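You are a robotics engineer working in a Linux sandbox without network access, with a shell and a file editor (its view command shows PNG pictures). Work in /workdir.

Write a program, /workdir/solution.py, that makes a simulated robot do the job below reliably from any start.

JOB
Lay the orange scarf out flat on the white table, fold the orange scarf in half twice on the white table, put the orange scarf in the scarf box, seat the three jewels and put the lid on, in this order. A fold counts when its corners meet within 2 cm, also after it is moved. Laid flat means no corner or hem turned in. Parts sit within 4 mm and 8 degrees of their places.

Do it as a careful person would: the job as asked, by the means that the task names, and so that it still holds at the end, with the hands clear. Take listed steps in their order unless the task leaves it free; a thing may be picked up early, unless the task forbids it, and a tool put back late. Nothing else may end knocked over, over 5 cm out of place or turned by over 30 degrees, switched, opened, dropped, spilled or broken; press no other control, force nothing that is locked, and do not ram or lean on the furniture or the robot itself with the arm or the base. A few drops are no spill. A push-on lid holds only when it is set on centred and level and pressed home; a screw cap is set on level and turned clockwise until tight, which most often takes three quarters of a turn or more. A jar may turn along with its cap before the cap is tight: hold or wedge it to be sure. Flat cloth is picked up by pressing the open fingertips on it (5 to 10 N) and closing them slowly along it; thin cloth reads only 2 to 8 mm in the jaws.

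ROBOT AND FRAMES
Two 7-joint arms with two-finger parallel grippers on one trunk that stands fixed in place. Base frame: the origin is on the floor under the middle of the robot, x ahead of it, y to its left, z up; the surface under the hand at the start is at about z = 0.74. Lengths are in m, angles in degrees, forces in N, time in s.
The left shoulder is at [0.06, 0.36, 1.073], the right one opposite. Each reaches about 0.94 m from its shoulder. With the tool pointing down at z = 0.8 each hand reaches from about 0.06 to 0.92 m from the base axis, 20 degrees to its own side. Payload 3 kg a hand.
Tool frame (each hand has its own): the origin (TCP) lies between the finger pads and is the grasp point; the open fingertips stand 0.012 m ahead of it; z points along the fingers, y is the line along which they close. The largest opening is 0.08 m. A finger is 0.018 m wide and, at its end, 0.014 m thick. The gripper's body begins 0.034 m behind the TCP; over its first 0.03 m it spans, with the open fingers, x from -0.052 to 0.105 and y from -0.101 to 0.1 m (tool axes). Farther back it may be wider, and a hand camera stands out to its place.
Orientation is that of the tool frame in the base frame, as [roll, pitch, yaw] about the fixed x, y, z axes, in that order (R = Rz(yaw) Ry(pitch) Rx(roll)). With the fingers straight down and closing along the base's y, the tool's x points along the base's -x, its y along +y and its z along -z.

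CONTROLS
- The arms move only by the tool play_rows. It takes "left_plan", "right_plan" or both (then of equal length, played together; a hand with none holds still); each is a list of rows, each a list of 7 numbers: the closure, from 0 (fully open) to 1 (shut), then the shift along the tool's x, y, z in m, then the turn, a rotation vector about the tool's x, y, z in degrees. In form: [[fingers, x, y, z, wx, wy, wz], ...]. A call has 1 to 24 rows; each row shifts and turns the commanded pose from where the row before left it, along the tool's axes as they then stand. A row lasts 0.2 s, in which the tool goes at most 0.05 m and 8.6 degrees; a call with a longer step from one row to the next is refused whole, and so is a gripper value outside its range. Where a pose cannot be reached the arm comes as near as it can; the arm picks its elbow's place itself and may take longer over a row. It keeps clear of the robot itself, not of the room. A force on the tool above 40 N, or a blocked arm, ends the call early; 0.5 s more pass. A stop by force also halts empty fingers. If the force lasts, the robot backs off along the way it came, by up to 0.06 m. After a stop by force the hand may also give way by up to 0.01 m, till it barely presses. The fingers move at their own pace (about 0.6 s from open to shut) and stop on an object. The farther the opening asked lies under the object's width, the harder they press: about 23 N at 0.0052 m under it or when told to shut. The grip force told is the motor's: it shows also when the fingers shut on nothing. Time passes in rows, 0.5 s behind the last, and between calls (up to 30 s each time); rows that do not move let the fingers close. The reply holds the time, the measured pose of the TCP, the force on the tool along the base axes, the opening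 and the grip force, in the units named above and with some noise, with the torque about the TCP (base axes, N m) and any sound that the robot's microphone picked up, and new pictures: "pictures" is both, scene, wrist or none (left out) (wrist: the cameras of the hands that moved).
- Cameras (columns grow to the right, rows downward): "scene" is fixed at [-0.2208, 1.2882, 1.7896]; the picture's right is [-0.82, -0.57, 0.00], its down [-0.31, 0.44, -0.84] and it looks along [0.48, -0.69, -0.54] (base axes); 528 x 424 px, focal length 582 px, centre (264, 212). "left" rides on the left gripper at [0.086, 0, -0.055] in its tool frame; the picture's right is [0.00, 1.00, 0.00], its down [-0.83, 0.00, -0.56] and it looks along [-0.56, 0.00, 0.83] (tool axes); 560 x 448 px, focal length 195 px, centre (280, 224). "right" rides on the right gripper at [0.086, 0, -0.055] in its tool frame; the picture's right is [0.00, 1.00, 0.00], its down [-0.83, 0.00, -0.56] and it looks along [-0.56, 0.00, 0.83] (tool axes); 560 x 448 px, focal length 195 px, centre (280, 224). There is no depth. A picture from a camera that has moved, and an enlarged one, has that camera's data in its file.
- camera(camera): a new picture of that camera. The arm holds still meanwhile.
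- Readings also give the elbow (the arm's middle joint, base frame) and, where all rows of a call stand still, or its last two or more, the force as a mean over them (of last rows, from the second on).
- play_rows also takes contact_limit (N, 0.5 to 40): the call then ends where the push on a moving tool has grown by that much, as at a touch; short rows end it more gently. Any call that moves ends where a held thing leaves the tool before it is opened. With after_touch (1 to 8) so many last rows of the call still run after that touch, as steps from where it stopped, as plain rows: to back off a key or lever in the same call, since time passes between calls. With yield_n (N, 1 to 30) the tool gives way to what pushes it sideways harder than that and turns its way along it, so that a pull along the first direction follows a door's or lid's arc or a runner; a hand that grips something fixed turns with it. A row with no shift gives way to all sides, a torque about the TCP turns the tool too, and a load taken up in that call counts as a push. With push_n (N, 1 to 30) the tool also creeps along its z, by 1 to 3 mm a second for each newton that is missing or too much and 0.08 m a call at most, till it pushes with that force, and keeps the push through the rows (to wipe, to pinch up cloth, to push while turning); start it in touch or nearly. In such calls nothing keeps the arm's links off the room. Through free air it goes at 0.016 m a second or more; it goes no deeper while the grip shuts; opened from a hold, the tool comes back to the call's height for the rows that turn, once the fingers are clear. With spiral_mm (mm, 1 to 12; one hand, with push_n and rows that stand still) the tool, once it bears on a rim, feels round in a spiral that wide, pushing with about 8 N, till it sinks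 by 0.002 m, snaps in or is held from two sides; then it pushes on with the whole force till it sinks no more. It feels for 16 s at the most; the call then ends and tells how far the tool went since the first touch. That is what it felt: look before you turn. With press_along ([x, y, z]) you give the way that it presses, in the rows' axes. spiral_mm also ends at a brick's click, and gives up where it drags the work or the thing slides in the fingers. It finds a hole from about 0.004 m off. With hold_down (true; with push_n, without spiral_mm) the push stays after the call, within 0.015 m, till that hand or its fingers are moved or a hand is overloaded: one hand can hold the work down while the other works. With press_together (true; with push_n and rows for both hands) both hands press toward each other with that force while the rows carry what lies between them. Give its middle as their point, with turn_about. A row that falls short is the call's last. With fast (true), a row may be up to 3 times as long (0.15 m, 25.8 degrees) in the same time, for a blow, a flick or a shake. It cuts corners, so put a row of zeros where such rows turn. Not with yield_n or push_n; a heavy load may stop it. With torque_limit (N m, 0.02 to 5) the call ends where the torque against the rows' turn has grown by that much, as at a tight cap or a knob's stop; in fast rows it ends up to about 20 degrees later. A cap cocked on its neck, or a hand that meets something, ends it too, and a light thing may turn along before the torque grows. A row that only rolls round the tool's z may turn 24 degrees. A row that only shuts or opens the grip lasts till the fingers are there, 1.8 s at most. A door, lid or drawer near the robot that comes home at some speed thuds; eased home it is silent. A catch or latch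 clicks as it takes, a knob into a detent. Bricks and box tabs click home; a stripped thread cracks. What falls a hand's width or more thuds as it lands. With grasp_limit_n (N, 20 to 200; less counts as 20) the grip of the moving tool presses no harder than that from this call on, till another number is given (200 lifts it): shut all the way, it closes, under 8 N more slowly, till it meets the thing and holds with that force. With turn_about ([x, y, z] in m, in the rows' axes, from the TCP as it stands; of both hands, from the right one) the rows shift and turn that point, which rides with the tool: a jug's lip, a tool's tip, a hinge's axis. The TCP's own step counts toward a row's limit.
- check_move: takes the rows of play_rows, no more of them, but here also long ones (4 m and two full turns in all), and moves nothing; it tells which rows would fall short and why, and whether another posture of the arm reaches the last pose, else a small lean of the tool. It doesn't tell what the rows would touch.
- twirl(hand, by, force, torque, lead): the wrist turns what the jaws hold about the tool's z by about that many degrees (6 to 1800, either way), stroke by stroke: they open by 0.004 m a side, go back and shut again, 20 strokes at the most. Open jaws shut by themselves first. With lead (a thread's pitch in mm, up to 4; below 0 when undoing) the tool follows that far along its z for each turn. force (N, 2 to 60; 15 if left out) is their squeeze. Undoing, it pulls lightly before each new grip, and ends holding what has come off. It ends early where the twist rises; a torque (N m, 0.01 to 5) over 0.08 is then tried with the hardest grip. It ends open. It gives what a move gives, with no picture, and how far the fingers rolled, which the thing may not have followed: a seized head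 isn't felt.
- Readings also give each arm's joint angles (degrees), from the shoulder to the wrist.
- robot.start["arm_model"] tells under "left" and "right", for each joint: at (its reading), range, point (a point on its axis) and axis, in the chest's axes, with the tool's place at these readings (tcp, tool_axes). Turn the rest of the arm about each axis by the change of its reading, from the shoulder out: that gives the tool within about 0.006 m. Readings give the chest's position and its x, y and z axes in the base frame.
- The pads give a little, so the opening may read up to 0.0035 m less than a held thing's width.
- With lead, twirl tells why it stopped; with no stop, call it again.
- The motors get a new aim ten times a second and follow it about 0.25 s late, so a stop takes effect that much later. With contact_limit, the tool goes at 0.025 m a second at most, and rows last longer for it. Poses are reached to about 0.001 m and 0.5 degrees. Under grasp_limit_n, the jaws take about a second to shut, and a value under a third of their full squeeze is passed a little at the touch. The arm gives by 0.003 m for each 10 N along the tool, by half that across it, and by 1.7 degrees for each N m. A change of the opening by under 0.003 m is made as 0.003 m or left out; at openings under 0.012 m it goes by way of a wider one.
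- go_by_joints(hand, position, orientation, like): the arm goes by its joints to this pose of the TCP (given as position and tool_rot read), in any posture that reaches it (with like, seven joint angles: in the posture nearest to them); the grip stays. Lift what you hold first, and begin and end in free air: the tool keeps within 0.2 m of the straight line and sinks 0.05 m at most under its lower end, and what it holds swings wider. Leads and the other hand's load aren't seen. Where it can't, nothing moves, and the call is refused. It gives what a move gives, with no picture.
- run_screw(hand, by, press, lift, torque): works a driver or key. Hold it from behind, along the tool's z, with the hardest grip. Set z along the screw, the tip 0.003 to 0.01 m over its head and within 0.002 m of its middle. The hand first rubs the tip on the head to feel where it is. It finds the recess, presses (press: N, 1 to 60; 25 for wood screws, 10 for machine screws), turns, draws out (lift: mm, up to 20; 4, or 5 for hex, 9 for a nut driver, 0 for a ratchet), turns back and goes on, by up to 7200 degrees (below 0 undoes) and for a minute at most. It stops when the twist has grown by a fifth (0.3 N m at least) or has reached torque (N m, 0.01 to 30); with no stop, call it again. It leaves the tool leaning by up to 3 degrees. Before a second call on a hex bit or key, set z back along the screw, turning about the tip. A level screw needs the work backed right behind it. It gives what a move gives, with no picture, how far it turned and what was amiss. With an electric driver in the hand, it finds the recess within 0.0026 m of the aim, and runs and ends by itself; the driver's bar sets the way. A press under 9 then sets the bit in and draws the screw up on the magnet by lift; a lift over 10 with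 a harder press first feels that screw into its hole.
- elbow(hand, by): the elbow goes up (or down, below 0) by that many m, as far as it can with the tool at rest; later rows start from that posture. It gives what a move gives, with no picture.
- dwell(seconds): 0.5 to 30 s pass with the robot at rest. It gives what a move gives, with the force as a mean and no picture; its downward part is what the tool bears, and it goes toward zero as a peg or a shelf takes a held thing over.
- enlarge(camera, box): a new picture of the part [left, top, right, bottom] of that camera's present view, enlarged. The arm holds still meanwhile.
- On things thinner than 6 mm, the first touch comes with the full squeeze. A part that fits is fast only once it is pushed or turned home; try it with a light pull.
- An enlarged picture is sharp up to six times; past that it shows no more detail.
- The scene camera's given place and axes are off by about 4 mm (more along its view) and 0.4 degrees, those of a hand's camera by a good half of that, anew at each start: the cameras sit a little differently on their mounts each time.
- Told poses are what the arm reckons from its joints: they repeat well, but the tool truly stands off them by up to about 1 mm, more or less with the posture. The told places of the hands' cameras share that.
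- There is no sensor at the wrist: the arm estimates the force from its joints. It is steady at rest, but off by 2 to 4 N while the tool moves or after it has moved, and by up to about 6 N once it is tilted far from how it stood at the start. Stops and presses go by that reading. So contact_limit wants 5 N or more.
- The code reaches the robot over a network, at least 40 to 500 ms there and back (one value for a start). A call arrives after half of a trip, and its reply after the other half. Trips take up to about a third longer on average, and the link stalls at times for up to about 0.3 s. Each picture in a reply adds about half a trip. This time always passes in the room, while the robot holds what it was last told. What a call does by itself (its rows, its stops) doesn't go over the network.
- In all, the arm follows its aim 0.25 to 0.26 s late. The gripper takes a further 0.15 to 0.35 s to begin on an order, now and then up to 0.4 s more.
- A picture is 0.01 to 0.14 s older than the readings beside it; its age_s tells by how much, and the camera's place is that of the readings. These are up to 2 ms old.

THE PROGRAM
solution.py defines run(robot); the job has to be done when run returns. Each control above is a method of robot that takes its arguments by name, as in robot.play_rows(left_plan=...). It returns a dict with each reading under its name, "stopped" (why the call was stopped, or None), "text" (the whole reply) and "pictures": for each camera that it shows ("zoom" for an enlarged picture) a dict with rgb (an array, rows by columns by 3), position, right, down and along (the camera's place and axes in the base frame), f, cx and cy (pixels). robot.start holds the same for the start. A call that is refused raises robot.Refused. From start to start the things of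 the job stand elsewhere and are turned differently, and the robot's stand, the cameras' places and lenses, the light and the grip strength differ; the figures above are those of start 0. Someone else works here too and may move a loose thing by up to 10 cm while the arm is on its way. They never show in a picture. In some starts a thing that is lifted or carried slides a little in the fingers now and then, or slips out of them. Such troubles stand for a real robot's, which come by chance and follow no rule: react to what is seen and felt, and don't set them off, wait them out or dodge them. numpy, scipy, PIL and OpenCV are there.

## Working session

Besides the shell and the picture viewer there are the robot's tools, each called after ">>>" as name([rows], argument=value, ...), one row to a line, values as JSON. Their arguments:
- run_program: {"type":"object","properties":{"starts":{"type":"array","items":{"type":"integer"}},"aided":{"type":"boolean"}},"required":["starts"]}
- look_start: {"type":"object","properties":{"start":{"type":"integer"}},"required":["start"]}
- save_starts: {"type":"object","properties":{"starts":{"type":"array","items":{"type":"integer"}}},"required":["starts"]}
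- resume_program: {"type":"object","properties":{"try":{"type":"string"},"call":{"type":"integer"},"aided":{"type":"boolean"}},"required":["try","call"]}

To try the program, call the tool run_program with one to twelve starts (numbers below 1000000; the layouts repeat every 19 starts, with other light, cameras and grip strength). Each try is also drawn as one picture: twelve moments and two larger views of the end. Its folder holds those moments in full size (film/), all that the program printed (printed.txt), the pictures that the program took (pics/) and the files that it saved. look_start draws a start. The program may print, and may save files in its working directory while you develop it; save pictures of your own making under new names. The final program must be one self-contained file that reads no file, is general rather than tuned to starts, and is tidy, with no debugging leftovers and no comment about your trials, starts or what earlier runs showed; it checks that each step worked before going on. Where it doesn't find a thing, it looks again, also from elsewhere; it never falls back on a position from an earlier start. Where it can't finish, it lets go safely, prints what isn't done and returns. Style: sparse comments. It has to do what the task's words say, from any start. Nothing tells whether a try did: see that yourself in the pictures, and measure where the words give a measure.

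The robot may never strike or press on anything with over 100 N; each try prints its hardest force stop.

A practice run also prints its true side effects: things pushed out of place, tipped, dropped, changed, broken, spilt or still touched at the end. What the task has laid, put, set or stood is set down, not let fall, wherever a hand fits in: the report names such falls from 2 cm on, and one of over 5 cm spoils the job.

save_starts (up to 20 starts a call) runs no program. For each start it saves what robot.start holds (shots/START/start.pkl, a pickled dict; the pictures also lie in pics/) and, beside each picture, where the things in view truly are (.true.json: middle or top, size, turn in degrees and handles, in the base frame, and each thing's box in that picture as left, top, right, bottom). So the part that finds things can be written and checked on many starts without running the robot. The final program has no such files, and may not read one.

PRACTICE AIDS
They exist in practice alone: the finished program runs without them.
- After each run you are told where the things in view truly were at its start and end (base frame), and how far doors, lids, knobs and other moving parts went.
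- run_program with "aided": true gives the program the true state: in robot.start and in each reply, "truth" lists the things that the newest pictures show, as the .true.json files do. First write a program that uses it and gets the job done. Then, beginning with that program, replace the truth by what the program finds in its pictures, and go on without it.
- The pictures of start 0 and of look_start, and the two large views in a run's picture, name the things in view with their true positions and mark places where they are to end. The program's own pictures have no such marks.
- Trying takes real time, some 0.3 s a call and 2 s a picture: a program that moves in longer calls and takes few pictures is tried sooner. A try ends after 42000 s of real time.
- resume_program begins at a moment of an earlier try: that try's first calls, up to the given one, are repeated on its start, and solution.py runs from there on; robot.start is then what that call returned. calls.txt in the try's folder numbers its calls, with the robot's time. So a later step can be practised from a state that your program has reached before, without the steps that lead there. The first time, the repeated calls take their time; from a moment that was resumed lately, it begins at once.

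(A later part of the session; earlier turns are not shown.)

View /workdir/pics/a.png

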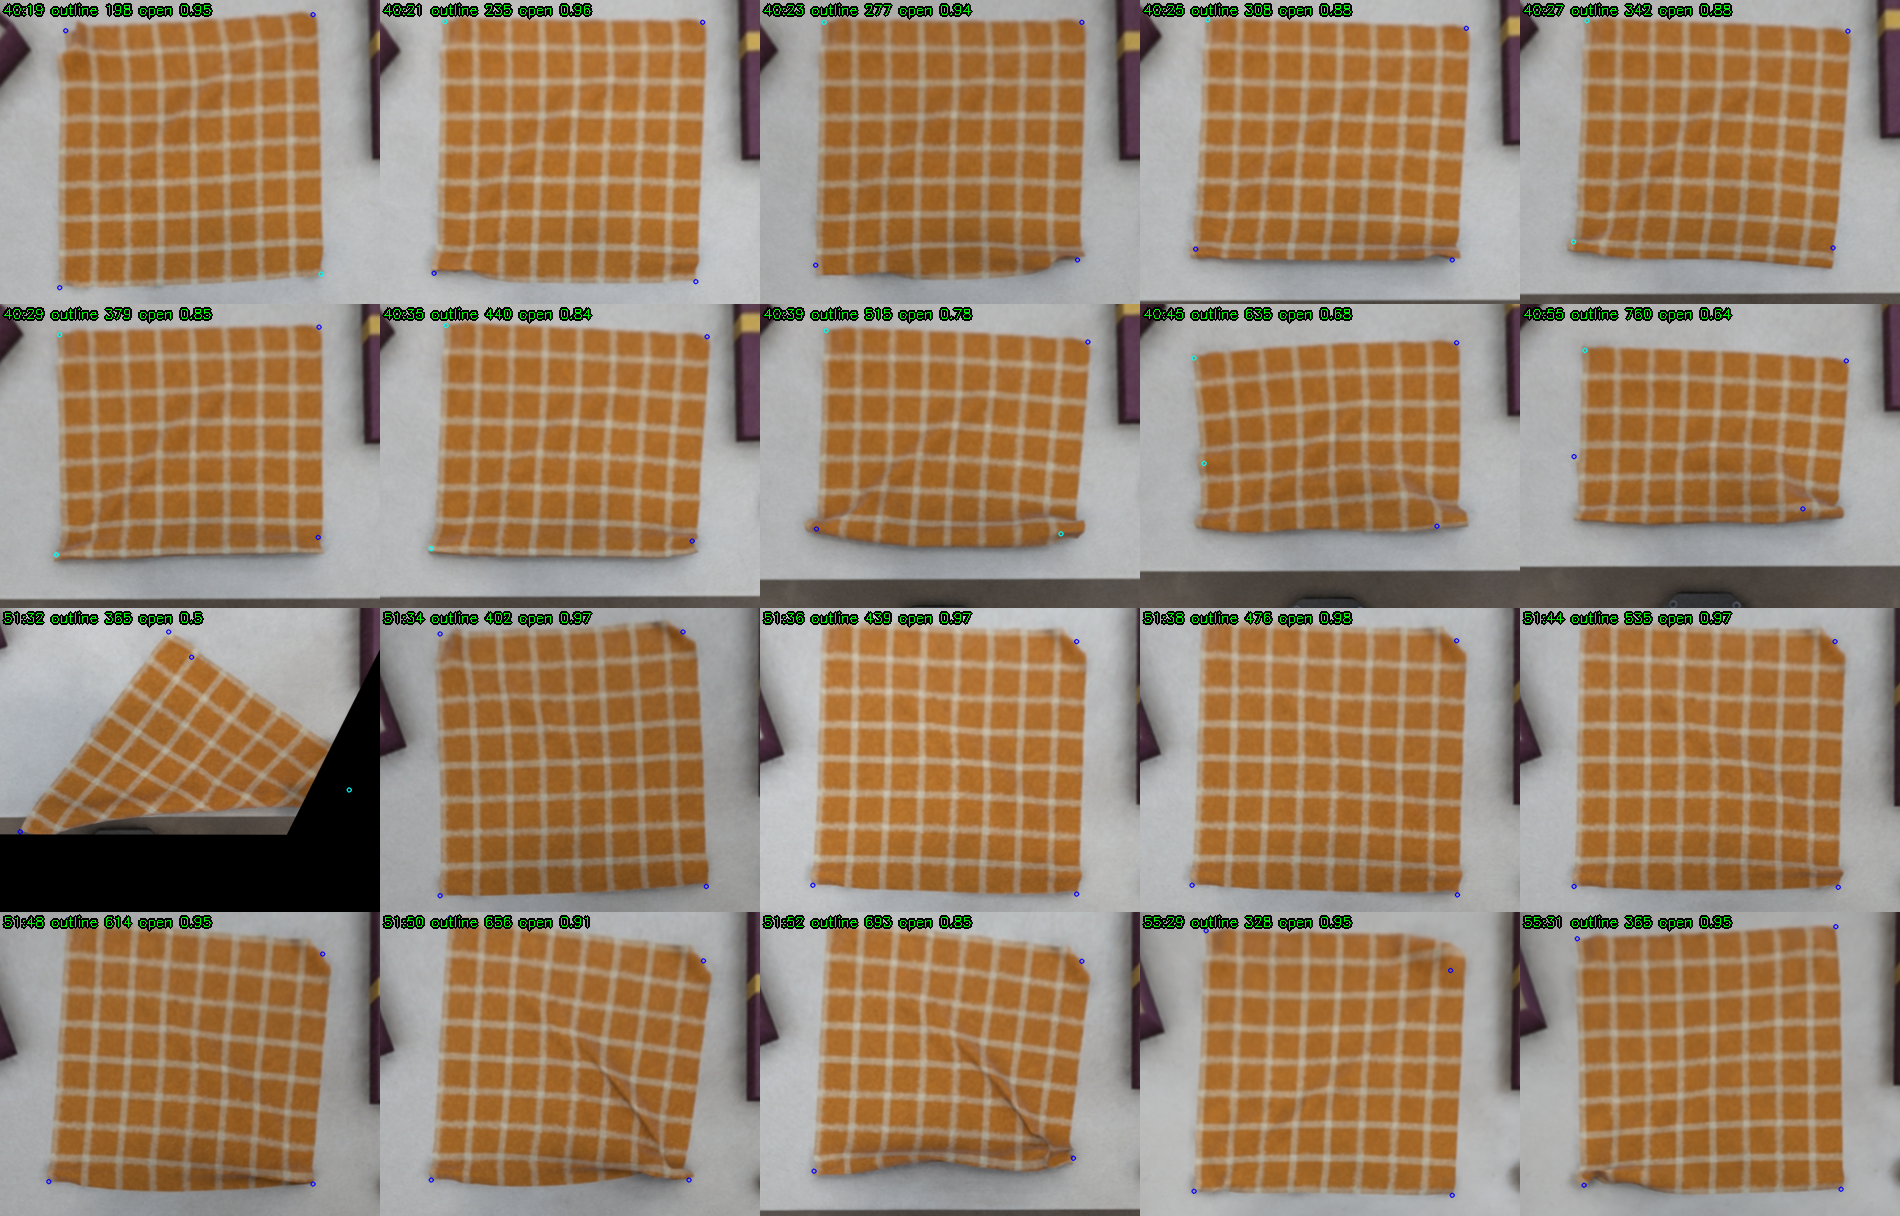

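```bash
cd /workdir && for r in 016 017 018 019 020 021 022 023 024 025; do echo "== $r"; sed 's/\([^0-9]\)0\.\([0-9]\)/\1.\2/g; s/, /,/g; s/^ *//' runs/${r}_start10/log.txt | cut -c1-170 | tail -12; done; cat exp/e_exp.py; grep -n "def smooth_off" -A22 old/src_015/d_scarf.py
```

```text
== 016
99|6    TEXT ['stopped in row 9 (right hand): the held thing left the tool; the commanded pose is now the measured one']
102|7 pinched {'left': .0019,'right': .0015} [[.407,.244,.741],[.407,-.101,.741],[.422,-.103,.742],[.426,.248,.743]] .46
103|7 lifted {'left': .0019,'right': .0015} [[.405,.244,.741],[.407,-.101,.741],[.434,-.103,.779],[.442,.247,.782]] .43
108|7 dropped [[.405,.244,.741],[.406,-.101,.741],[.437,-.101,.742],[.438,.247,.75]] .43
108|7 TRY ('y',.03,.032,.014,8) [[.405,.244,.741],[.406,-.101,.741],[.437,-.101,.742],[.438,.247,.75]] .43
120|8 pinched {'left': .0,'right': .0018} [[.404,.237,.741],[.405,-.103,.741],[.43,-.111,.741],[.434,.238,.744]] .42
121|9 lifted {'left': .0,'right': .0018} [[.404,.23,.742],[.398,-.112,.741],[.436,-.121,.778],[.432,.227,.745]] .42
126|9 dropped [[.404,.23,.742],[.398,-.112,.741],[.416,-.125,.741],[.432,.227,.745]] .43
126|9 TRY ('d',.03,.045,0,8) [[.404,.23,.742],[.398,-.112,.741],[.416,-.125,.741],[.432,.227,.745]] .43
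138|10 pinched {'left': .0016,'right': .0025} [[.412,.227,.741],[.405,-.108,.741],[.429,-.122,.743],[.44,.22,.745]] .4
140|11 lifted {'left': .0016,'right': .0025} [[.412,.227,.744],[.405,-.109,.741],[.434,-.125,.781],[.441,.219,.742]] .37
144|11 dropped [[.409,.23,.741],[.405,-.109,.741],[.4,-.125,.741],[.439,.223,.742]] .42
== 017
91|0    TEXT ['every row is in reach']
91|0 TRY (.05,3,3,10,0) [[.41,.241,.742],[.407,-.102,.741],[.404,-.104,.741],[.404,.246,.741]] .51
97|0 pressed {'left': [.4244,.2254,.7536,-90.2,.0,2.3],'right': [.4243,-.0848,.754,89.9913,.2002,-2.5]} .755 [-5.3,-2.2,9.6] [.1,-4.0,9.6]
101|1 closed {'left': [.4254,.2259,.7535,-90.0119,-.2004,3.4],'right': [.4255,-.0847,.7536,89.9741,.4008,-3.6999]} {'left': .0092,'right': .0097} [-2.5,-1.3,9.6] [1.5,-1.
103|2 lifted {'left': .0029,'right': .0065} [[.425,.239,.79],[.425,-.098,.79],[.423,-.098,.799],[.424,.239,.794]] .4
107|2 dropped [[.375,.245,.741],[.382,-.103,.741],[.379,-.099,.741],[.381,.244,.742]] .5
107|2 TRY (.05,3,3,10,0) [[.375,.245,.741],[.382,-.103,.741],[.379,-.099,.741],[.381,.244,.742]] .5
111|3 pressed {'left': [.395,.2284,.7532,-89.9,.0,2.6],'right': [.4,-.0829,.7535,90.0,.0,-2.5]} .755 [-2.1,-.8,11.3] [.9,-2.7,8.0]
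112|3    TEXT ['stopped in row 3 (left hand): the force on the tool passed its limit at 40 N (the readings are from after the stop); the commanded pose is now the measure
112|3 closed {'left': [.3943,.2279,.7533,-90.2906,.2002,2.7],'right': [.3984,-.0822,.7534,90.3126,-.3003,-2.4]} {'left': .0393,'right': .037} [-.4,-.4,1.1] [2.4,-2.2,.8]
120|4 lifted {'left': .0032,'right': .0025} [[.394,.243,.797],[.399,-.101,.797],[.398,-.098,.805],[.393,.238,.797]] .38
125|5 dropped [[.364,.244,.715],[.368,-.103,.725],[.353,-.095,.72],[.366,.246,.712]] .44
== 018
91|0 TRY (.05,3,6,10,.02) [[.41,.241,.742],[.407,-.102,.741],[.404,-.104,.741],[.404,.246,.741]] .51
97|0 pressed {'left': [.4249,.2255,.7536,-90.1,.0,2.4],'right': [.4239,-.0848,.754,90.0913,.2002,-2.5]} .755 [-2.5,-.9,9.1] [.3,-3.4,9.4]
99|0    TEXT ['stopped in row 8 (right hand): the force on the tool passed its limit at 40 N (the readings are from after the stop); the commanded pose is now the measure
99|0 closed {'left': [.434,.2252,.7538,-89.8853,.2005,4.2],'right': [.4348,-.0847,.7538,90.2,.0,-4.0]} {'left': .015,'right': .0159} [-.4,-.6,-.3] [.0,-1.1,9.1]
103|1 lifted {'left': .0095,'right': .0025} [[.391,.232,.743],[.435,-.1,.796],[.433,-.103,.805],[.43,.244,.8]] .42
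108|1 dropped [[.391,.235,.743],[.388,-.101,.741],[.379,-.101,.741],[.387,.243,.741]] .48
108|1 TRY (.05,3,6,10,.02) [[.391,.235,.743],[.388,-.101,.741],[.379,-.101,.741],[.387,.243,.741]] .48
111|2 pressed {'left': [.4066,.2189,.7537,-90.3,-.0,2.2],'right': [.3999,-.0843,.7536,90.0,.0,-2.6]} .755 [-1.5,-2.0,10.0] [-1.3,-1.7,9.3]
113|2    TEXT ['stopped in row 3 (right hand): the force on the tool passed its limit at 40 N (the readings are from after the stop); the commanded pose is now the measur
113|2 closed {'left': [.4077,.218,.7536,-90.296,.1001,2.3],'right': [.4018,-.0843,.7538,90.2045,-.1001,-2.6]} {'left': .0374,'right': .0372} [.6,-.9,.5] [1.4,-2.2,.5]
117|3 lifted {'left': .0078,'right': .0025} [[.405,.235,.795],[.402,-.099,.796],[.401,-.1,.809],[.401,.242,.795]] .39
122|4 dropped [[.367,.241,.726],[.367,-.102,.726],[.358,-.099,.717],[.368,.245,.741]] .47
== 019
91|0    TEXT ['every row is in reach']
91|0 TRY (.04,8,8,8,.016) [[.41,.241,.742],[.407,-.102,.741],[.404,-.104,.741],[.404,.246,.741]] .51
97|0 pressed {'left': [.4187,.2259,.7564,-90.013,-.1008,7.4],'right': [.4191,-.0846,.7568,89.9737,.2017,-7.5]} .7577 [-2.8,-1.1,6.5] [-.5,-3.9,10.6]
100|1    TEXT ['stopped in row 12 (right hand): the held thing left the tool; the commanded pose is now the measured one']
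100|1 closed {'left': [.4336,.2252,.7542,-90.3288,-.2021,8.1999],'right': [.4348,-.0849,.7549,89.9148,-.1011,-8.4]} {'left': .0019,'right': .0019} [-1.3,-.6,1.5] [1.0,-2.
104|1 lifted {'left': .0019,'right': .0019} [[.412,.244,.743],[.4,-.095,.741],[.436,-.105,.796],[.435,.245,.797]] .46
109|2 dropped [[.411,.244,.741],[.4,-.095,.741],[.385,-.104,.741],[.388,.247,.742]] .52
109|2 TRY (.04,8,8,8,.016) [[.411,.244,.741],[.4,-.095,.741],[.385,-.104,.741],[.388,.247,.742]] .52
114|2 pressed {'left': [.403,.2278,.7567,-89.887,.1008,7.4],'right': [.3992,-.0797,.7562,90.1,.0,-7.5]} .7577 [-3.1,-2.4,7.8] [-.3,-3.7,7.7]
117|3 closed {'left': [.4175,.2282,.7545,-90.0149,-.1011,8.5],'right': [.4132,-.0799,.7543,90.4295,-.2022,-8.3999]} {'left': .0019,'right': .0019} [-5.0,-1.1,8.4] [-6.9,-
119|3 lifted {'left': .0019,'right': .0019} [[.413,.245,.743],[.405,-.096,.741],[.416,-.103,.796],[.421,.247,.795]] .46
124|4 dropped [[.413,.246,.741],[.4,-.095,.741],[.372,-.104,.741],[.37,.247,.741]] .54
== 020
91|0    TEXT ['every row is in reach']
91|0 TRY (.05,0,0,16,.01) [[.41,.241,.742],[.407,-.102,.741],[.404,-.104,.741],[.404,.246,.741]] .51
97|1 pressed {'left': [.4254,.2254,.7533,-90.2031,-.3,.6],'right': [.4252,-.0841,.7536,89.7972,.2,-.8]} .753 [-3.3,-1.4,14.6] [-2.0,-3.2,15.2]
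100|1 closed {'left': [.4349,.2258,.7538,-90.2965,-.4,-.5],'right': [.4349,-.0839,.754,90.0014,.2,.4]} {'left': .0096,'right': .009} [-5.3,-.4,15.5] [-.5,-3.2,16.4]
102|2 lifted {'left': .009,'right': .0029} [[.384,.236,.742],[.434,-.1,.79],[.434,-.1,.799],[.429,.246,.795]] .45
107|2 dropped [[.381,.236,.741],[.397,-.108,.741],[.393,-.099,.741],[.394,.246,.743]] .49
107|2 TRY (.05,0,0,16,.01) [[.381,.236,.741],[.397,-.108,.741],[.393,-.099,.741],[.394,.246,.743]] .49
111|3 pressed {'left': [.4023,.2195,.7533,-89.8024,-.2,.7],'right': [.4155,-.0822,.7534,89.8,.0,-.8]} .753 [-1.9,-.4,16.0] [-2.7,-3.3,14.3]
114|3 closed {'left': [.4115,.2192,.7536,-89.5993,-.2,-.2],'right': [.4237,-.0813,.754,90.1986,-.2,.4]} {'left': .0029,'right': .0037} [-3.8,.2,14.1] [-4.1,-3.1,18.5]
116|4 lifted {'left': .0025,'right': .0032} [[.411,.237,.793],[.424,-.105,.791],[.423,-.099,.79],[.407,.246,.805]] .37
120|4 dropped [[.363,.237,.736],[.38,-.111,.741],[.373,-.103,.741],[.367,.238,.745]] .46
== 021
128|1 calib left [.3,.5,.2,-.4,2.0,1.4,-1.2,-1.3,724.4,415.4,26921.2] .1035 ([.725,.416,.763],27.0,0)
128|1 work [.597,.0242]
132|1 watch [.1786,.3602] .0622 .7073 [.0111,.0027,.0077,.0078] [1,1,1,1] [[.41,.241,.742],[.407,-.102,.741],[.404,-.104,.741],[.404,.246,.741]] .51
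135|1 layers [.4042,-.105] 2.5 10 [[.41,.241,.742],[.407,-.102,.741],[.404,-.104,.741],[.404,.246,.741]] .51
149|3 pinched {'left': .003} [[.4,.222,.742],[.409,-.084,.76],[.404,-.085,.771],[.393,.223,.742]] .48
151|3 behind .0 .003 [[.4,.222,.742],[.409,-.07,.793],[.404,-.071,.805],[.393,.223,.742]] .46
158|4 layers [.5479,-.1171] 2.5 10 [[.4,.222,.742],[.42,-.07,.782],[.409,-.071,.788],[.393,.223,.742]] .45
165|5    TEXT ['stopped in row 5 (right hand): the held thing left the tool; the commanded pose is now the measured one']
168|5 pinched {'right': .0024} [[.407,.22,.742],[.42,-.071,.782],[.409,-.071,.788],[.399,.222,.741]] .44
170|5 behind .0 .0024 [[.407,.22,.742],[.42,-.07,.782],[.409,-.071,.788],[.399,.222,.741]] .43
180|7    TEXT ['left hand out of reach,approached as far as the arm can: row 14 (row 14: the arm would meet the other arm; short by .011 m and .0 degrees)']
180|7 TROUBLE a hand did not reach its pose ['run','experiment','second_fold','double_over','haul','play'] {'left': [.485,.175,.876,-90.242,12.1,-.196],'right': [.494,.03
== 022
175|7 .03 (20,20) left hand would fall short: row 6 (row 6: the arm would meet the other arm; short by .111 m and .0 degrees; another posture of the arm reaches the l
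175|7 .03 (20,30) ok
175|7 .03 (30,30) ok
175|7 .03 (10,40) ok
175|7 -.06 (12,28) left hand would fall short: row 3 (row 3: the arm would meet the other arm; short by .054 m and .0 degrees; another posture of the arm reaches the l
175|7 -.06 (20,20) left hand would fall short: row 3 (row 3: the arm would meet the other arm; short by .094 m and .0 degrees; another posture of the arm reaches the l
175|7 -.06 (20,30) ok
175|7 -.06 (30,30) ok
175|8 -.06 (10,40) ok
180|8 hang ([-.13,.16,1.24],[145,69,-135,151,53,94,-104]) ([.01,-.37,1.39],[36,-23,14,144,36,41,-64])
181|8 low ([-.14,.15,1.23],[147,69,-122,160,65,83,-108]) ([.06,-.34,1.4],[40,-12,14,149,46,26,-74])
184|9 on ([.11,.26,1.38],[107,12,-81,148,45,33,-102]) ([.19,-.26,1.35],[34,16,10,132,55,22,-97])
== 023
183|4 hem [.4415,.1207] [.4135,-.0365] {'left': .003,'right': .0022} [[.435,.105,.741],[.611,.103,.848],[.61,.112,.856],[.448,.127,.749]] .3
202|6 untwist left [113.4,63.2,-109.3,107.8,57.8,98.4,-1.3] [-38.16255587647748,0,0,107.8,0,55,np.float64(-38.26081050646436)] [-15.0,-4.4,51.9,112.7,3.2,70.3,35.9]
202|6 watch [.1845,.1854] .0324 -2.7927 [.0186,.0146,.0037,.0064] [1,0,1,1] [[.435,.105,.741],[.456,.123,.742],[.444,.127,.743],[.448,.13,.742]] .26
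== 024
157|14 .48 .0 38 0 ok
157|14 .48 .0 30 20 ok
157|14 .48 .0 44 14 ok
157|14 .48 -.12 38 10 ok
157|14 .48 -.12 30 10 ok
157|14 .48 -.12 38 0 ok
157|14 .48 -.12 30 20 ok
157|14 .48 -.12 44 14 ok
164|15 hem [.403,.2152] [.567,.2192] {'left': .0029,'right': .0061} [[.414,.218,.742],[.414,.113,.837],[.404,.113,.843],[.403,.217,.741]] .26
166|16    TEXT ['left hand out of reach,approached as far as the arm can: row 5 (row 5: joint 6 at its end (1 is at the shoulder); short by .01 m and .0 degrees)']
166|16    TEXT ['left hand out of reach,approached as far as the arm can: row 1 (row 1: joint 6 at its end (1 is at the shoulder); short by .033 m and .0 degrees)']
166|16 TROUBLE a hand did not reach its pose ['run','experiment','second_fold','lay_on','haul','play'] {'left': [.421,.157,.804,.867,37.702,.475],'right': [.562,.181,.78,
== 025
164|10 .43 .21 [(24,12,'ok'),(20,12,'ok'),(14,12,'ok'),(20,4,'ok'),(8,12,'ok')]
164|10 .43 .14 [(24,12,'ok'),(20,12,'ok'),(14,12,'ok'),(20,4,'ok'),(8,12,'left  4: meet the other arm; short by .007')]
164|10 .48 .14 [(24,12,'ok'),(20,12,'ok'),(14,12,'ok'),(20,4,'ok'),(8,12,'left  4: meet the other arm; short by .015')]
164|11 .43 .05 [(24,12,'ok'),(20,12,'ok'),(14,12,'ok'),(20,4,'ok'),(8,12,'left  4: meet the other arm; short by .013')]
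164|11 hem [.4025,.2145] [.5675,.2175] {'left': .0029,'right': .0061} [[.414,.218,.742],[.414,.113,.837],[.404,.113,.843],[.403,.217,.741]] .26
188|13 untwist left [124.3,-20.2,-77.9,112.5,-20.9,73.0,53.5] [-38.160191562864135,0,0,112.5,0,55,np.float64(-38.06036609587793)] [-13.8,-4.7,50.6,113.1,3.6,70.0,35.5]
189|13 watch [.1834,.1881] .0325 -1.4441 [.0156,.0091,.0248,.0031] [0,1,0,1] [[.414,.218,.742],[.406,.204,.758],[.409,.228,.761],[.401,.217,.741]] .26


def setup(robot):
    import os
    D.n = int(os.getcwd().split('/')[-1].split('_')[0])
    rig = Rig(robot); bench = Bench(rig); f = f'/workdir/exp/state{D.start}.pkl'
    if os.path.exists(f):
        st = pickle.load(open(f, 'rb')); rig.mount, rig.white = st.pop('mount'), st.pop('white')
        for k, v in st.items(): setattr(bench, k, Frame(*v) if k in ('table', 'box', 'lid', 'work') else v)
    else:
        bench.prepare()
        pickle.dump(dict(mount=rig.mount, white=rig.white, edge=bench.edge, jewels=bench.jewels, **{k: (getattr(bench, k).xy, getattr(bench, k).yaw) for k in ('table', 'box', 'lid', 'work')}), open(f, 'wb'))
    scarf = Scarf(rig, bench); scarf.lane = bench.work.xy[1]
    return rig, bench, scarf


def run(robot):
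    try:
        rig, bench, scarf = setup(robot)
        experiment(rig, bench, scarf)
    except Trouble as t: D.trouble(t, rig)
    except Exception: import traceback; D.log('CRASH', traceback.format_exc())
169:    def smooth_off(self, width, x, side):
170-        """Lets the corners go at the table, stroking them outward."""
171-        self.haul(self.both(width, x, 0.76, 0.012))
172-        self.rig.play({hand: dict(gap=0.03) for hand in HANDS}, {'rows': 3}, self.both(width + 0.015, x - 0.022 * side, 0.762, 0.008),
173-                      self.both(width + 0.03, x - 0.04 * side, 0.785, 0.012), self.both(width + 0.03, x - 0.03 * side, 0.87),
174-                      grasp_limit_n=200)
175-
176-    def spread_over_edge(self, width):
177-        """Lets the scarf hang before the table and draws it over the edge onto the top."""
178-        self.haul(self.both(width, 0.15, 1.14), self.both(width, -0.03, 1.12), self.both(width, -0.03, 0.95),
179-                  self.both(width, 0.17, 0.79, 0.03), self.both(width, 0.345, 0.775, 0.03))
180-        self.smooth_off(width, 0.365, -1)
181-
182-    def spread_from_afar(self, width):
183-        """Lets the scarf hang from its near hem and lays it down again toward the robot."""
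184-        self.haul(self.both(width, 0.2, 1.14), self.both(width, 0.47, 1.11), {'rows': 3}, self.both(width, 0.38, 1.04, 0.03),
185-                  self.both(width, 0.15, 0.82, 0.03), self.both(width, 0.075, 0.775, 0.025))
186-        self.smooth_off(width, 0.055, 1)
187-
188-    def lay_flat(self, sheet):
189-        """Works on the scarf till it lies flat in the work area."""
190-        for _ in range(6):
191-            far = [sheet.corner[key] for key in (self.FAR_LEFT, self.FAR_RIGHT)]
```

```bash
cd /workdir && ls runs/017_start10 runs/026_start38; sed -n 58,75p runs/017_start10/calls.txt | cut -c1-260; python3 dev/v.py 017_10; python3 dev/v.py 019_10; ls runs
```

```text
runs/017_start10:
calls.txt
film
film.png
log.pkl
log.txt
pics
printed.txt
solution.py

runs/026_start38:
calls.txt
film
film.png
log.pkl
log.txt
pics
printed.txt
solution.py
58 90.8 s check_move
59 90.9 s check_move
60 91.1 s check_move
61 91.3 s enlarge
62 95.2 s play_rows
63 97.1 s play_rows
64 100.9 s play_rows
65 102.7 s play_rows
66 102.9 s enlarge
67 103.1 s enlarge
68 104.0 s play_rows
69 106.1 s play_rows
70 107.2 s play_rows
71 107.3 s enlarge
72 107.6 s enlarge
73 109.3 s play_rows
74 111.2 s play_rows
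75 112.4 s play_rows
017_10 0:corners@91 1:run@103 2:run@103 3:corners@107 4:corners@107 5:run@120 6:run@120 7:corners@125
019_10 0:corners@91 1:run@104 2:run@104 3:corners@109 4:corners@109 5:run@119 6:run@119 7:corners@124
002_start1
003_start1
004_start0
004_start10
004_start17
004_start2
005_start10
006_start10
007_start10
008_start10
009_start10
010_start10
011_start10
012_start0
012_start1
012_start12
012_start13
012_start16
012_start18
012_start3
012_start4
012_start5
012_start6
012_start7
012_start9
013_start0
013_start1
013_start10
013_start102
013_start105
013_start11
013_start2
013_start3
013_start6
013_start7
013_start95
013_start99
014_start1
014_start104
014_start107
014_start11
014_start2
014_start22
014_start24
014_start25
014_start27
014_start4
014_start95
014_start98
015_start19
015_start20
015_start21
015_start23
015_start24
015_start26
015_start28
015_start29
015_start31
015_start34
015_start35
015_start36
016_start10
017_start10
018_start10
019_start10
020_start10
021_start10
022_start10
023_start10
024_start10
025_start10
026_start38
026_start39
026_start40
026_start41
026_start42
026_start44
026_start45
026_start46
026_start49
026_start51
026_start52
026_start55
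```

```bash
cd /workdir && tail -48 runs/017_start10/solution.py; python3 dev/v.py cols=4 w=450 017_10:1..4 019_10:1..4 023_10:-3,-2,-1 025_10:-1
```

```text
            D.trouble(trouble, rig)  #D
            let_go(bench, scarf)
    try:
        rig.park(*HANDS)
    except Trouble as trouble:
        print(f'While taking the hands away: {trouble}.')
    undone = ['folding and packing the scarf'] * (not scarf.packed)
    undone += [f'seating the {name}' for name in POCKETS if name not in bench.seated] + ['putting the lid on'] * (not bench.closed)
    print(f'Not done: {", ".join(undone)}.' if undone else 'Done.')
_run = run  #D
def run(robot):  #D
    try: _run(robot)  #D
    except SystemExit: pass  #D
    except Exception: import traceback; D.log('CRASH', traceback.format_exc())  #D


def run(robot):
    import os
    n = int(os.getcwd().split('/')[-1].split('_')[0])
    rig = Rig(robot); bench = Bench(rig); bench.edge = 0.371
    scarf = Scarf(rig, bench)
    def corners():
        rig.look('left', FULL)
        return np.array(D.truth['orange scarf']['own_corners'])
    # gap, roll at first, roll at the end, force, inward shift
    gap, r0, r1, force, shift = [(.05, 3, 3, 10, 0), (.05, 3, 6, 10, .02), (.04, 8, 8, 8, .016), (.05, 0, 0, 16, .01)][(n - 17) % 4]
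    try:
      for _ in range(2):
        c = corners(); spots = {}
        for hand in HANDS:
            s = SIDE[hand]; two = c[np.argsort(-s * c[:, 1])[:2]]
            corner = np.array([two[:, 0].min(), s * (s * two[:, 1]).min()])
            spots[hand] = dict(xy=corner + (gap / 2 - 0.004 + TIP * np.sin(np.radians(r0)) * -1, -s * 0.016), yaw=-90 * s, lean=0, roll=r0 * s)
        D.cloth('TRY', (gap, r0, r1, force, shift))
        low = lambda g, r: TABLE + 0.001 + TIP + (g / 2 + 0.014) * np.sin(np.radians(r))
        rig.play({h: dict(spot, z=0.82, gap=gap) for h, spot in spots.items()},
                 {**{h: dict(z=low(gap, r0) + 0.012) for h in spots}, 'step': 0.035}, {**{h: dict(z=low(gap, r0)) for h in spots}, 'step': 0.006})
        rig.play({**{h: {} for h in spots}, 'rows': 6}, push_n=force)
        D.log('pressed', {h: rig.pose[h].round(4).tolist() for h in spots}, low(gap, r0), D.last['left_contact_force'], D.last['right_contact_force'])
        st = rig.play({**{h: dict(gap=0, roll=r1 * SIDE[h], x=rig.pose[h][0] + shift, z=rig.pose[h][2] + low(0.004, r1) - low(gap, r0)) for h in spots}, 'rows': 12}, push_n=force)
        D.log('closed', {h: rig.pose[h].round(4).tolist() for h in spots}, dict(rig.width), D.last['left_contact_force'], D.last['right_contact_force'])
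        if st: rig.play({h: dict(gap=0) for h in spots}, {'rows': 2}, grasp_limit_n=200)
        rig.play({**{h: dict(z=0.78) for h in spots}, 'step': 0.012}, {h: dict(z=0.81) for h in HANDS}, {'rows': 2}, grasp_limit_n=200)
        for h in HANDS: rig.look(h, (200, 200, 360, 328))
        D.cloth('lifted', dict(rig.width))
        rig.play({h: dict(z=0.775, roll=0, x=spots[h]['xy'][0] - 0.004) for h in HANDS})
        scarf.drop(*HANDS); corners(); D.cloth('dropped')
    except Exception: import traceback; D.log('CRASH', traceback.format_exc())
```

View /workdir/pics/a.png

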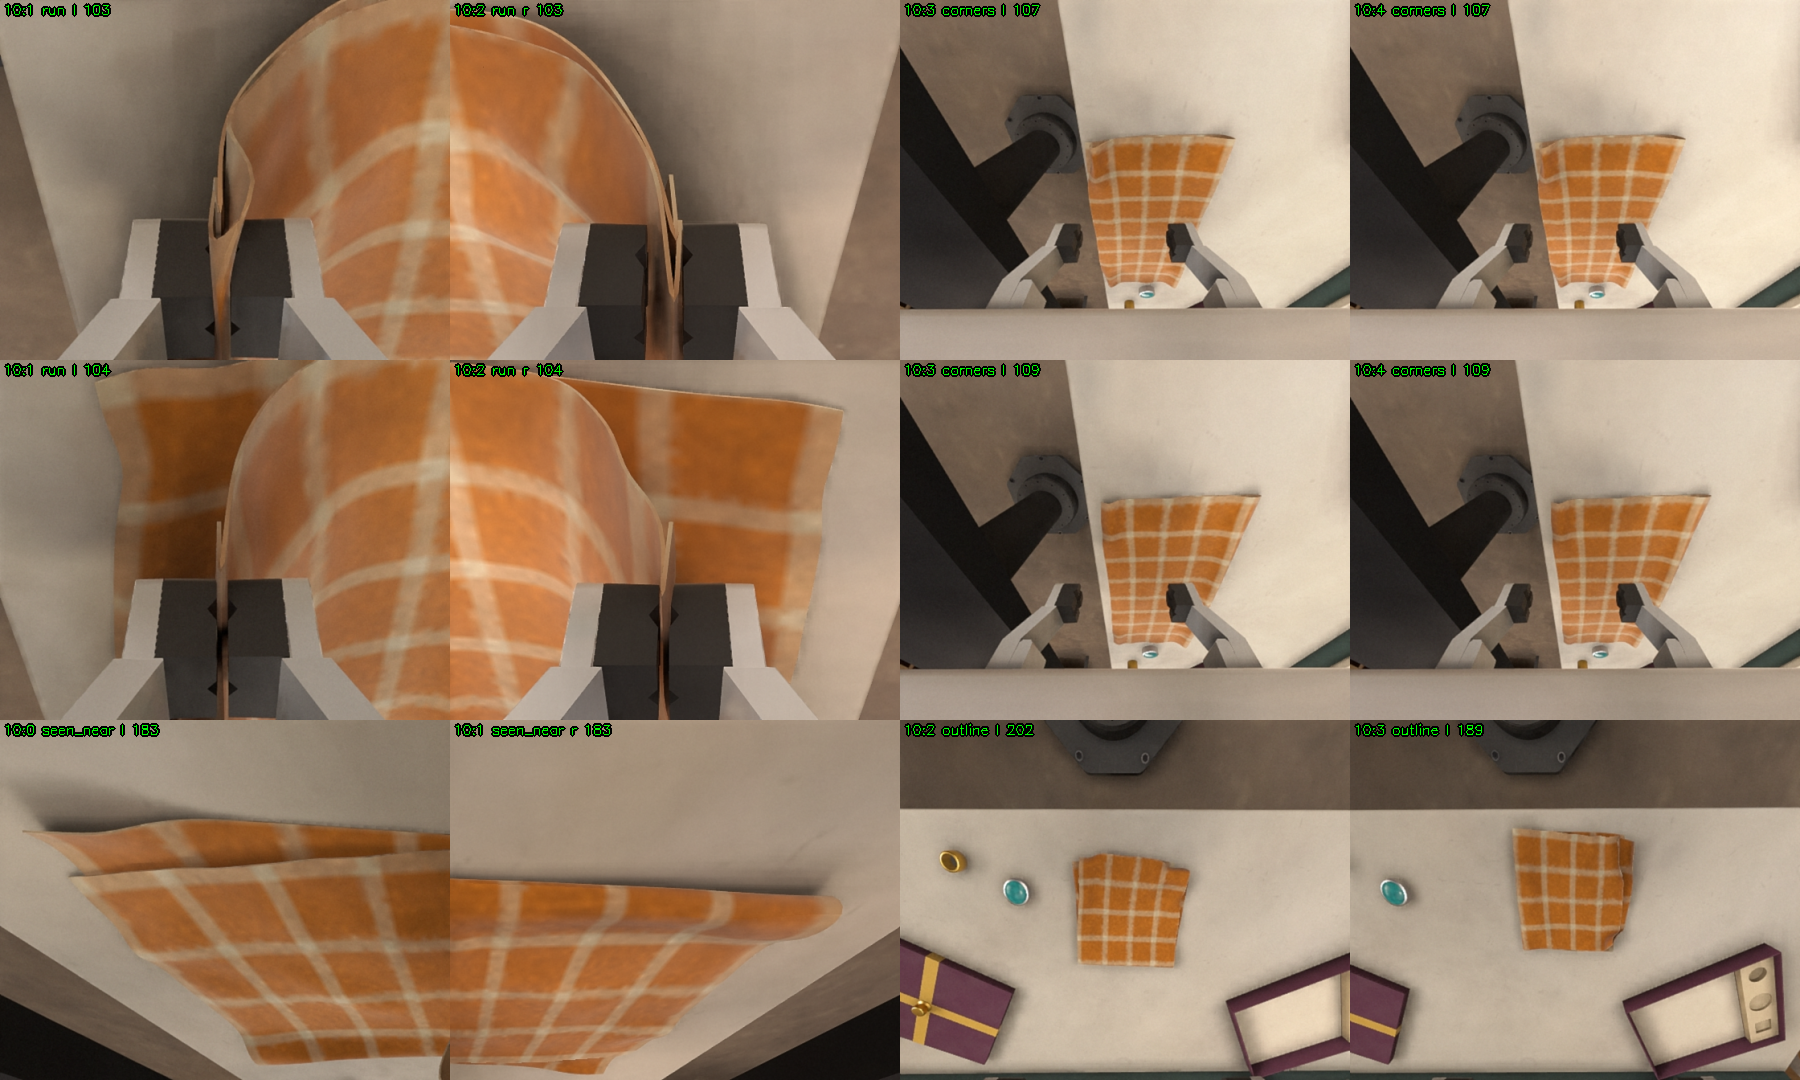

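```bash
cd /workdir && for r in 009 010 011; do echo "== $r"; cat runs/${r}_start10/printed.txt runs/${r}_start10/log.txt 2>/dev/null | sed 's/\([^0-9]\)0\.\([0-9]\)/\1.\2/g; s/, /,/g; s/^ *//' | cut -c1-190 | tail -16; done; tail -70 runs/011_start10/solution.py
```

```text
== 009
end 78.6 ([.444,.226,.766],.0019,[0,1,0]) ([.445,-.087,.766],.0019,[1,-2,0]) [[.41,.241,.742],[.408,-.103,.741],[.444,-.103,.754],[.445,.241,.754]] .52
open 80.8 ([.444,.226,.766],.0563,[0,1,0]) ([.444,-.086,.766],.0563,[0,-2,2]) [[.41,.241,.742],[.408,-.103,.741],[.428,-.103,.742],[.428,.244,.745]] .52
open 80.8 ([.444,.226,.766],.0563,[0,1,0]) ([.444,-.086,.766],.0563,[0,-2,2]) [[.41,.241,.742],[.408,-.103,.741],[.428,-.103,.742],[.428,.244,.745]] .52
fold1 85.8 ([.51,.07,1.08],.08,[-2,1,0]) ([.501,-.349,1.002],.0563,[1,-1,0]) [[.41,.241,.742],[.408,-.103,.741],[.428,-.103,.742],[.428,.244,.745]] .52
pressed 94.4 ([.438,-.088,.756],.046,[-3,1,7]) ([.561,-.086,.756],.046,[0,-2,4]) [[.413,.24,.742],[.409,-.102,.741],[.422,-.104,.742],[.432,.242,.745]] .5
closed 98.4 ([.439,-.088,.756],.0019,[0,-1,8]) ([.561,-.086,.756],.0029,[0,-1,9]) [[.426,.224,.742],[.414,-.111,.741],[.42,-.089,.741],[.443,.224,.744]] .47
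pinched 98.4 ([.439,-.088,.756],.0019,[0,-1,8]) ([.561,-.086,.756],.0029,[0,-1,9]) [[.426,.224,.742],[.414,-.111,.741],[.42,-.089,.741],[.443,.224,.744]] .47
pinched 98.4 ([.439,-.088,.756],.0019,[0,-1,8]) ([.561,-.086,.756],.0029,[0,-1,9]) [[.426,.224,.742],[.414,-.111,.741],[.42,-.089,.741],[.443,.224,.744]] .47
turned 103.8 ([.501,.043,1.098],.0019,[0,0,1]) ([.501,-.079,1.097],.0029,[1,0,1]) [[.51,-.034,.741],[.5,-.103,.983],[.5,.063,1.083],[.505,.016,.76]] .08
hang 105.4 ([.35,.09,1.101],.0019,[-1,-1,1]) ([.349,-.03,1.1],.0029,[2,-2,0]) [[.295,.007,.743],[.322,-.051,.983],[.349,.112,1.088],[.325,.066,.765]] .1
mid 114.8 ([.597,.092,.864],.0019,[-1,0,-1]) ([.6,-.032,.865],.0029,[1,-2,-1]) [[.389,-.008,.741],[.612,-.051,.749],[.596,.114,.851],[.411,.052,.748]] .32
mid 114.8 ([.597,.092,.864],.0019,[-1,0,-1]) ([.6,-.032,.865],.0029,[1,-2,-1]) [[.389,-.008,.741],[.612,-.051,.748],[.596,.114,.851],[.411,.052,.748]] .32
end 117.7 ([.506,.09,.766],.0019,[1,0,0]) ([.506,-.03,.767],.0029,[-1,-3,0]) [[.389,-.007,.741],[.599,-.05,.743],[.506,.112,.753],[.411,.052,.748]] .31
open 119.5 ([.506,.09,.766],.0559,[0,0,0]) ([.506,-.032,.766],.0564,[1,-2,0]) [[.389,-.007,.741],[.605,-.05,.745],[.489,.11,.741],[.411,.052,.748]] .32
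open 119.5 ([.506,.09,.766],.0559,[0,0,0]) ([.506,-.032,.766],.0564,[1,-2,0]) [[.389,-.007,.741],[.605,-.05,.745],[.489,.11,.741],[.411,.052,.748]] .32
fold2 124.7 ([.51,.029,1.081],.0778,[-1,-2,-1]) ([.501,-.35,.999],.0564,[1,-1,-2]) [[.389,-.007,.741],[.605,-.05,.745],[.489,.11,.741],[.411,.052,.748]] .32
== 010
up 113.9 ([.415,.215,.799],.0,[-1,1,0]) ([.415,-.085,.799],.0029,[1,-2,0]) [[.404,.223,.743],[.41,-.085,.791],[.401,-.086,.792],[.39,.217,.741]] .47
up 113.9 ([.415,.215,.799],.0,[-1,1,0]) ([.415,-.085,.799],.0029,[1,-2,0]) [[.404,.223,.743],[.41,-.085,.791],[.401,-.086,.792],[.39,.217,.741]] .47
after 117.4 ([.416,.221,.819],.0559,[0,0,0]) ([.415,-.09,.82],.0559,[0,-3,0]) [[.404,.223,.743],[.401,-.108,.741],[.397,-.117,.742],[.39,.217,.741]] .49
pressed 120.7 ([.411,.206,.754],.0457,[-2,-2,6]) ([.414,-.098,.755],.046,[-3,-2,12]) [[.404,.223,.743],[.401,-.108,.741],[.397,-.117,.742],[.389,.217,.741]] .5
TEXT 127.5 ['stops so far: 1,the hardest at 40 N','stopped in row 8 (right hand): the force on the tool passed its limit at 40 N (the readings are from after the stop); the commanded pose is
closed 127.5 ([.411,.206,.754],.0043,[-1,0,1]) ([.413,-.097,.754],.0025,[-1,-2,10]) [[.4,.206,.743],[.399,-.096,.74],[.398,-.097,.743],[.403,.207,.759]] .48
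{'left': array([ .4112    , .2057    , .754     ,-.00873217, .20019054,
-2.49998476]),'right': array([ .4134    ,-.0968    , .7537    ,-.10874886,-.10038198,
4.99999237])}
pinched 127.5 ([.411,.206,.754],.0043,[-1,0,1]) ([.413,-.097,.754],.0025,[-1,-2,10]) [[.4,.206,.743],[.399,-.096,.74],[.398,-.096,.743],[.403,.207,.759]] .48
pinched 127.5 ([.411,.206,.754],.0043,[-1,0,1]) ([.413,-.097,.754],.0025,[-1,-2,10]) [[.4,.206,.743],[.399,-.096,.74],[.398,-.097,.743],[.403,.207,.759]] .48
TEXT 129.2 ['stops so far: 1,the hardest at 40 N']
up 129.2 ([.411,.201,.8],.0042,[-1,-2,1]) ([.414,-.092,.8],.0025,[0,-3,-1]) [[.4,.201,.788],[.399,-.091,.786],[.398,-.092,.788],[.404,.203,.804]] .46
up 129.2 ([.411,.201,.8],.0042,[-1,-2,1]) ([.414,-.092,.8],.0025,[0,-3,-1]) [[.4,.201,.788],[.399,-.091,.786],[.398,-.092,.788],[.404,.203,.804]] .46
TEXT 132.6 ['stops so far: 1,the hardest at 40 N']
after 132.6 ([.411,.206,.82],.0559,[0,-1,0]) ([.413,-.097,.819],.0555,[0,-2,-1]) [[.393,.229,.746],[.386,-.108,.741],[.389,-.113,.742],[.391,.224,.76]] .5
== 011
hang 121.5 ([.35,.096,1.099],.0,[0,-1,0]) ([.352,-.035,1.099],.0025,[-1,-3,1]) [[.287,-.055,.739],[.317,-.034,.954],[.306,-.008,.981],[.318,-.024,.741]] .1
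TEXT 127.2 ['left hand out of reach,approached as far as the arm can: row 6 (row 6: the arm would meet the other arm; short by .011 m and .0 degrees)']
SHORT left [-.221  0.     .091  .303 -.1    .098]
SHORT right [-.213 -0.     .084 -.021  .1   -.098]
mid 128.0 ([.388,.096,.956],.0,[0,-1,-1]) ([.397,-.036,.949],.0025,[1,0,-1]) [[.376,-.071,.63],[.358,-.031,.805],[.365,-.014,.829],[.376,-.049,.616]] .09
mid 128.0 ([.388,.096,.956],.0,[0,-1,-1]) ([.397,-.036,.949],.0025,[1,0,-1]) [[.376,-.07,.631],[.354,-.029,.806],[.345,.004,.833],[.376,-.049,.616]] .1
fold2 137.5 ([.511,.03,1.08],.0781,[0,0,1]) ([.5,-.35,1.0],.0559,[2,0,-1]) [[.388,.019,.51],[.367,.037,.748],[.388,.033,.741],[.398,.031,.554]] .09
down 141.6 ([.384,.014,.755],.0492,[-2,0,7]) ([.5,-.35,1.0],.0559,[1,-2,-1]) [[.382,.024,.51],[.369,.036,.751],[.389,.037,.74],[.396,.033,.554]] .09
TEXT 144.7 ['stopped in row 7 (left hand): the held thing left the tool; the commanded pose is now the measured one']
closed 150.8 ([.386,.013,.756],.0021,[-1,0,2]) ([.499,-.349,1.0],.0559,[2,-2,-1]) [[.376,.032,.509],[.383,.038,.766],[.383,.031,.74],[.394,.041,.553]] .09
pinched 150.8 ([.386,.013,.756],.0021,[-1,0,2]) ([.499,-.349,1.0],.0559,[2,-2,-1]) [[.376,.032,.509],[.383,.038,.766],[.383,.031,.74],[.394,.041,.553]] .09
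side 155.0 ([.502,.049,1.048],.0019,[-2,-1,0]) ([.5,-.201,.95],.0559,[0,-1,-1]) [[.454,.077,.741],[.501,.073,1.058],[.519,.055,.797],[.349,.046,.644]] .15
own 155.0 ([.502,.049,1.048],.0019,[-2,-1,0]) ([.5,-.201,.95],.0559,[0,-1,-1]) [[.454,.077,.741],[.501,.074,1.058],[.522,.047,.795],[.347,.046,.644]] .15
over 158.6 ([.817,.366,.98],.0019,[0,0,0]) ([.5,-.201,.95],.0559,[0,-2,0]) [[.65,.267,.763],[.823,.389,.99],[.779,.278,.765],[.569,.185,.741]] .26
in 162.7 ([.656,.417,.777],.0019,[-1,0,0]) ([.5,-.201,.95],.0559,[1,-1,0]) [[.661,.271,.754],[.644,.439,.786],[.785,.281,.759],[.572,.186,.741]] .3
boxed 168.7 ([.697,.39,1.08],.08,[0,-2,-1]) ([.5,-.35,1.0],.0559,[0,-1,0]) [[.662,.271,.754],[.647,.446,.765],[.785,.281,.758],[.572,.186,.741]] .3

def unit(v): return np.asarray(v, float) / np.linalg.norm(v)
def head(v): return np.degrees(np.arctan2(v[1], v[0]))

XE = 0.38
def zfold(b, y, tag, lean=0):
    W = np.linalg.norm(b.q['left'][:2] - b.q['right'][:2]) / 2
    def both(x, z, **k):
        e = {a: k.pop(a) for a in ('step', 'n') if a in k}
        return {'left': dict(p=[x, y + W, z], yaw=-90, lean=lean, **k), 'right': dict(p=[x, y - W, z], yaw=90, lean=lean, **k), **e}
    if lean:
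        b.path([both(XE - 0.03, 1.1)])
        snap(b, b.cam('left'), 'hang')
        xb = XE + 0.06
        b.path([both(XE - 0.03, 1.0), both(XE + 0.15, 0.85, step=0.03), both(xb + 0.29, 0.80, step=0.03), both(xb + 0.25, 0.845, step=0.025), both(xb + 0.17, 0.865, step=0.025)])
        snap(b, b.cam('left'), 'mid'); snap(b, b.cam('right'), 'mid')
    b.cam('left')
    c = b.corners()
    xb = c[c[:, 2] < 0.76][:, 0].mean()
    b.path([both(xb + 0.11, 0.84, step=0.025), both(xb + 0.06, 0.81, step=0.02), both(xb + 0.02, 0.775, step=0.015)])
    b.path([both(xb + 0.02, 0.775, g=0.3, n=1), {'n': 3}, both(xb + 0.02, 0.85)])
    top(b, 0.55, y, tag)

def run(robot):
    b = Bot(robot)
    zfold(b, 0.07, 'fold1')
    c = b.corners()[:, :2]
    D = (c[1] + c[2]) / 2
    b.path([{'left': dict(p=[0.42, 0.1, 0.9], yaw=0, lean=0), 'right': dict(p=[0.62, -0.15, 0.9], yaw=180, lean=15)}])
    for y in (-0.26, -0.17, -0.08, 0.0):
        out = []
        for ln, lf in ((0, 15), (0, 30), (0, 45), (10, 30), (20, 20), (30, 0), (40, 0)):
            zn, zf = 0.754 + (ln > 20) * 0.03, 0.754 + (lf > 20) * 0.03
            t = b.check({'left': [[0.44, y + 0.15, 0.85, 0, ln, 0], [0.44, y, zn, 0, ln, 0]], 'right': [[0.575, y, 0.85, 180, lf, 0], [0.575, y, zf, 180, lf, 0]]})
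            out.append((ln, lf, 'ok' if 'every' in t else t[t.index('(') + 7:][:70].replace('the arm would meet the other arm; short by', 'meet').split(' m and')[0]))
        L(y, out)
    b.pinch({'right': dict(p=D + [0.148, 0.016], yaw=180, lean=12)}, 0.046, 10, 8)
    snap(b, b.cam('right'), 'pinched')
    b.go('right', z=0.78, lean=32, n=3)
    b.cam('right')
    c = b.corners()[:, :2]
    D = (c[1] + c[2]) / 2
    b.pinch({'left': dict(p=D + [0.014, 0.015], yaw=0, lean=0)}, 0.046, 12, 8)
    snap(b, b.cam('left'), 'pinched')
    b.go('left', z=0.78, n=2)
    snap(b, b.cam('left'), 'up')
    W = np.linalg.norm(b.q['left'][:2] - b.q['right'][:2]) / 2
    m = (b.q['left'][:2] + b.q['right'][:2]) / 2
    legs = [{h: dict(p=[b.q[h][0], -0.02, 1.1], lean=20) for h in HANDS}]
    for t in np.linspace(0, 90, 7)[1:]:
        d = np.array([-np.cos(np.radians(t)), np.sin(np.radians(t))]) * W
        legs.append({'left': dict(p=np.array([m[0], -0.02]) + d, yaw=-t), 'right': dict(p=np.array([m[0], -0.02]) - d, yaw=180 - t)})
    b.path(legs)
    zfold(b, 0.03, 'fold2', 12)
    c = b.corners()[:, :2]
    D = np.array([c[:, 0].min(), c[:, 1].mean()])
    b.pinch({'left': dict(p=D + [0.017, -0.016], yaw=-90, lean=0)}, 0.05, 14, 8)
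    snap(b, b.cam('left'), 'pinched')
    b.path([{'left': dict(z=0.8), 'step': 0.02}, {'left': dict(p=[0.5, 0.05, 1.05]), 'right': dict(p=[0.5, -0.2, 0.95], yaw=90, lean=60), 'step': 0.03}])
    snap(b, b.zoom('right', [105, 20, 455, 300]), 'side'); snap(b, b.cam('left'), 'own')
    t = b.truth['scarf box inside']; C = np.array(t['top'][:2]); ya = t['yaw']
    ya = (ya + 45) % 90 - 45
    e1 = np.array([np.cos(np.radians(ya)), np.sin(np.radians(ya))]); e2 = np.array([-e1[1], e1[0]])
    d = unit(-e1 + e2)
    b.path([{'left': dict(p=[*(C - d * 0.085), 1.03], yaw=ya - 135)}, {'left': dict(p=[*(C - d * 0.085), 0.98])}])
    snap(b, b.cam('left'), 'over')
    b.path([{'left': dict(p=[*(C - d * 0.0), 0.89]), 'step': 0.02}, {'left': dict(p=[*(C + d * 0.06), 0.82], yaw=ya - 110), 'step': 0.02}, {'left': dict(p=[*(C + d * 0.085), 0.778], yaw=ya - 90), 'step': 0.015}])
    snap(b, b.cam('left'), 'in')
    b.path([{'left': dict(g=0.65)}, {'n': 3}, {'left': dict(z=0.86)}])
    top(b, C[0], C[1], 'boxed')
```

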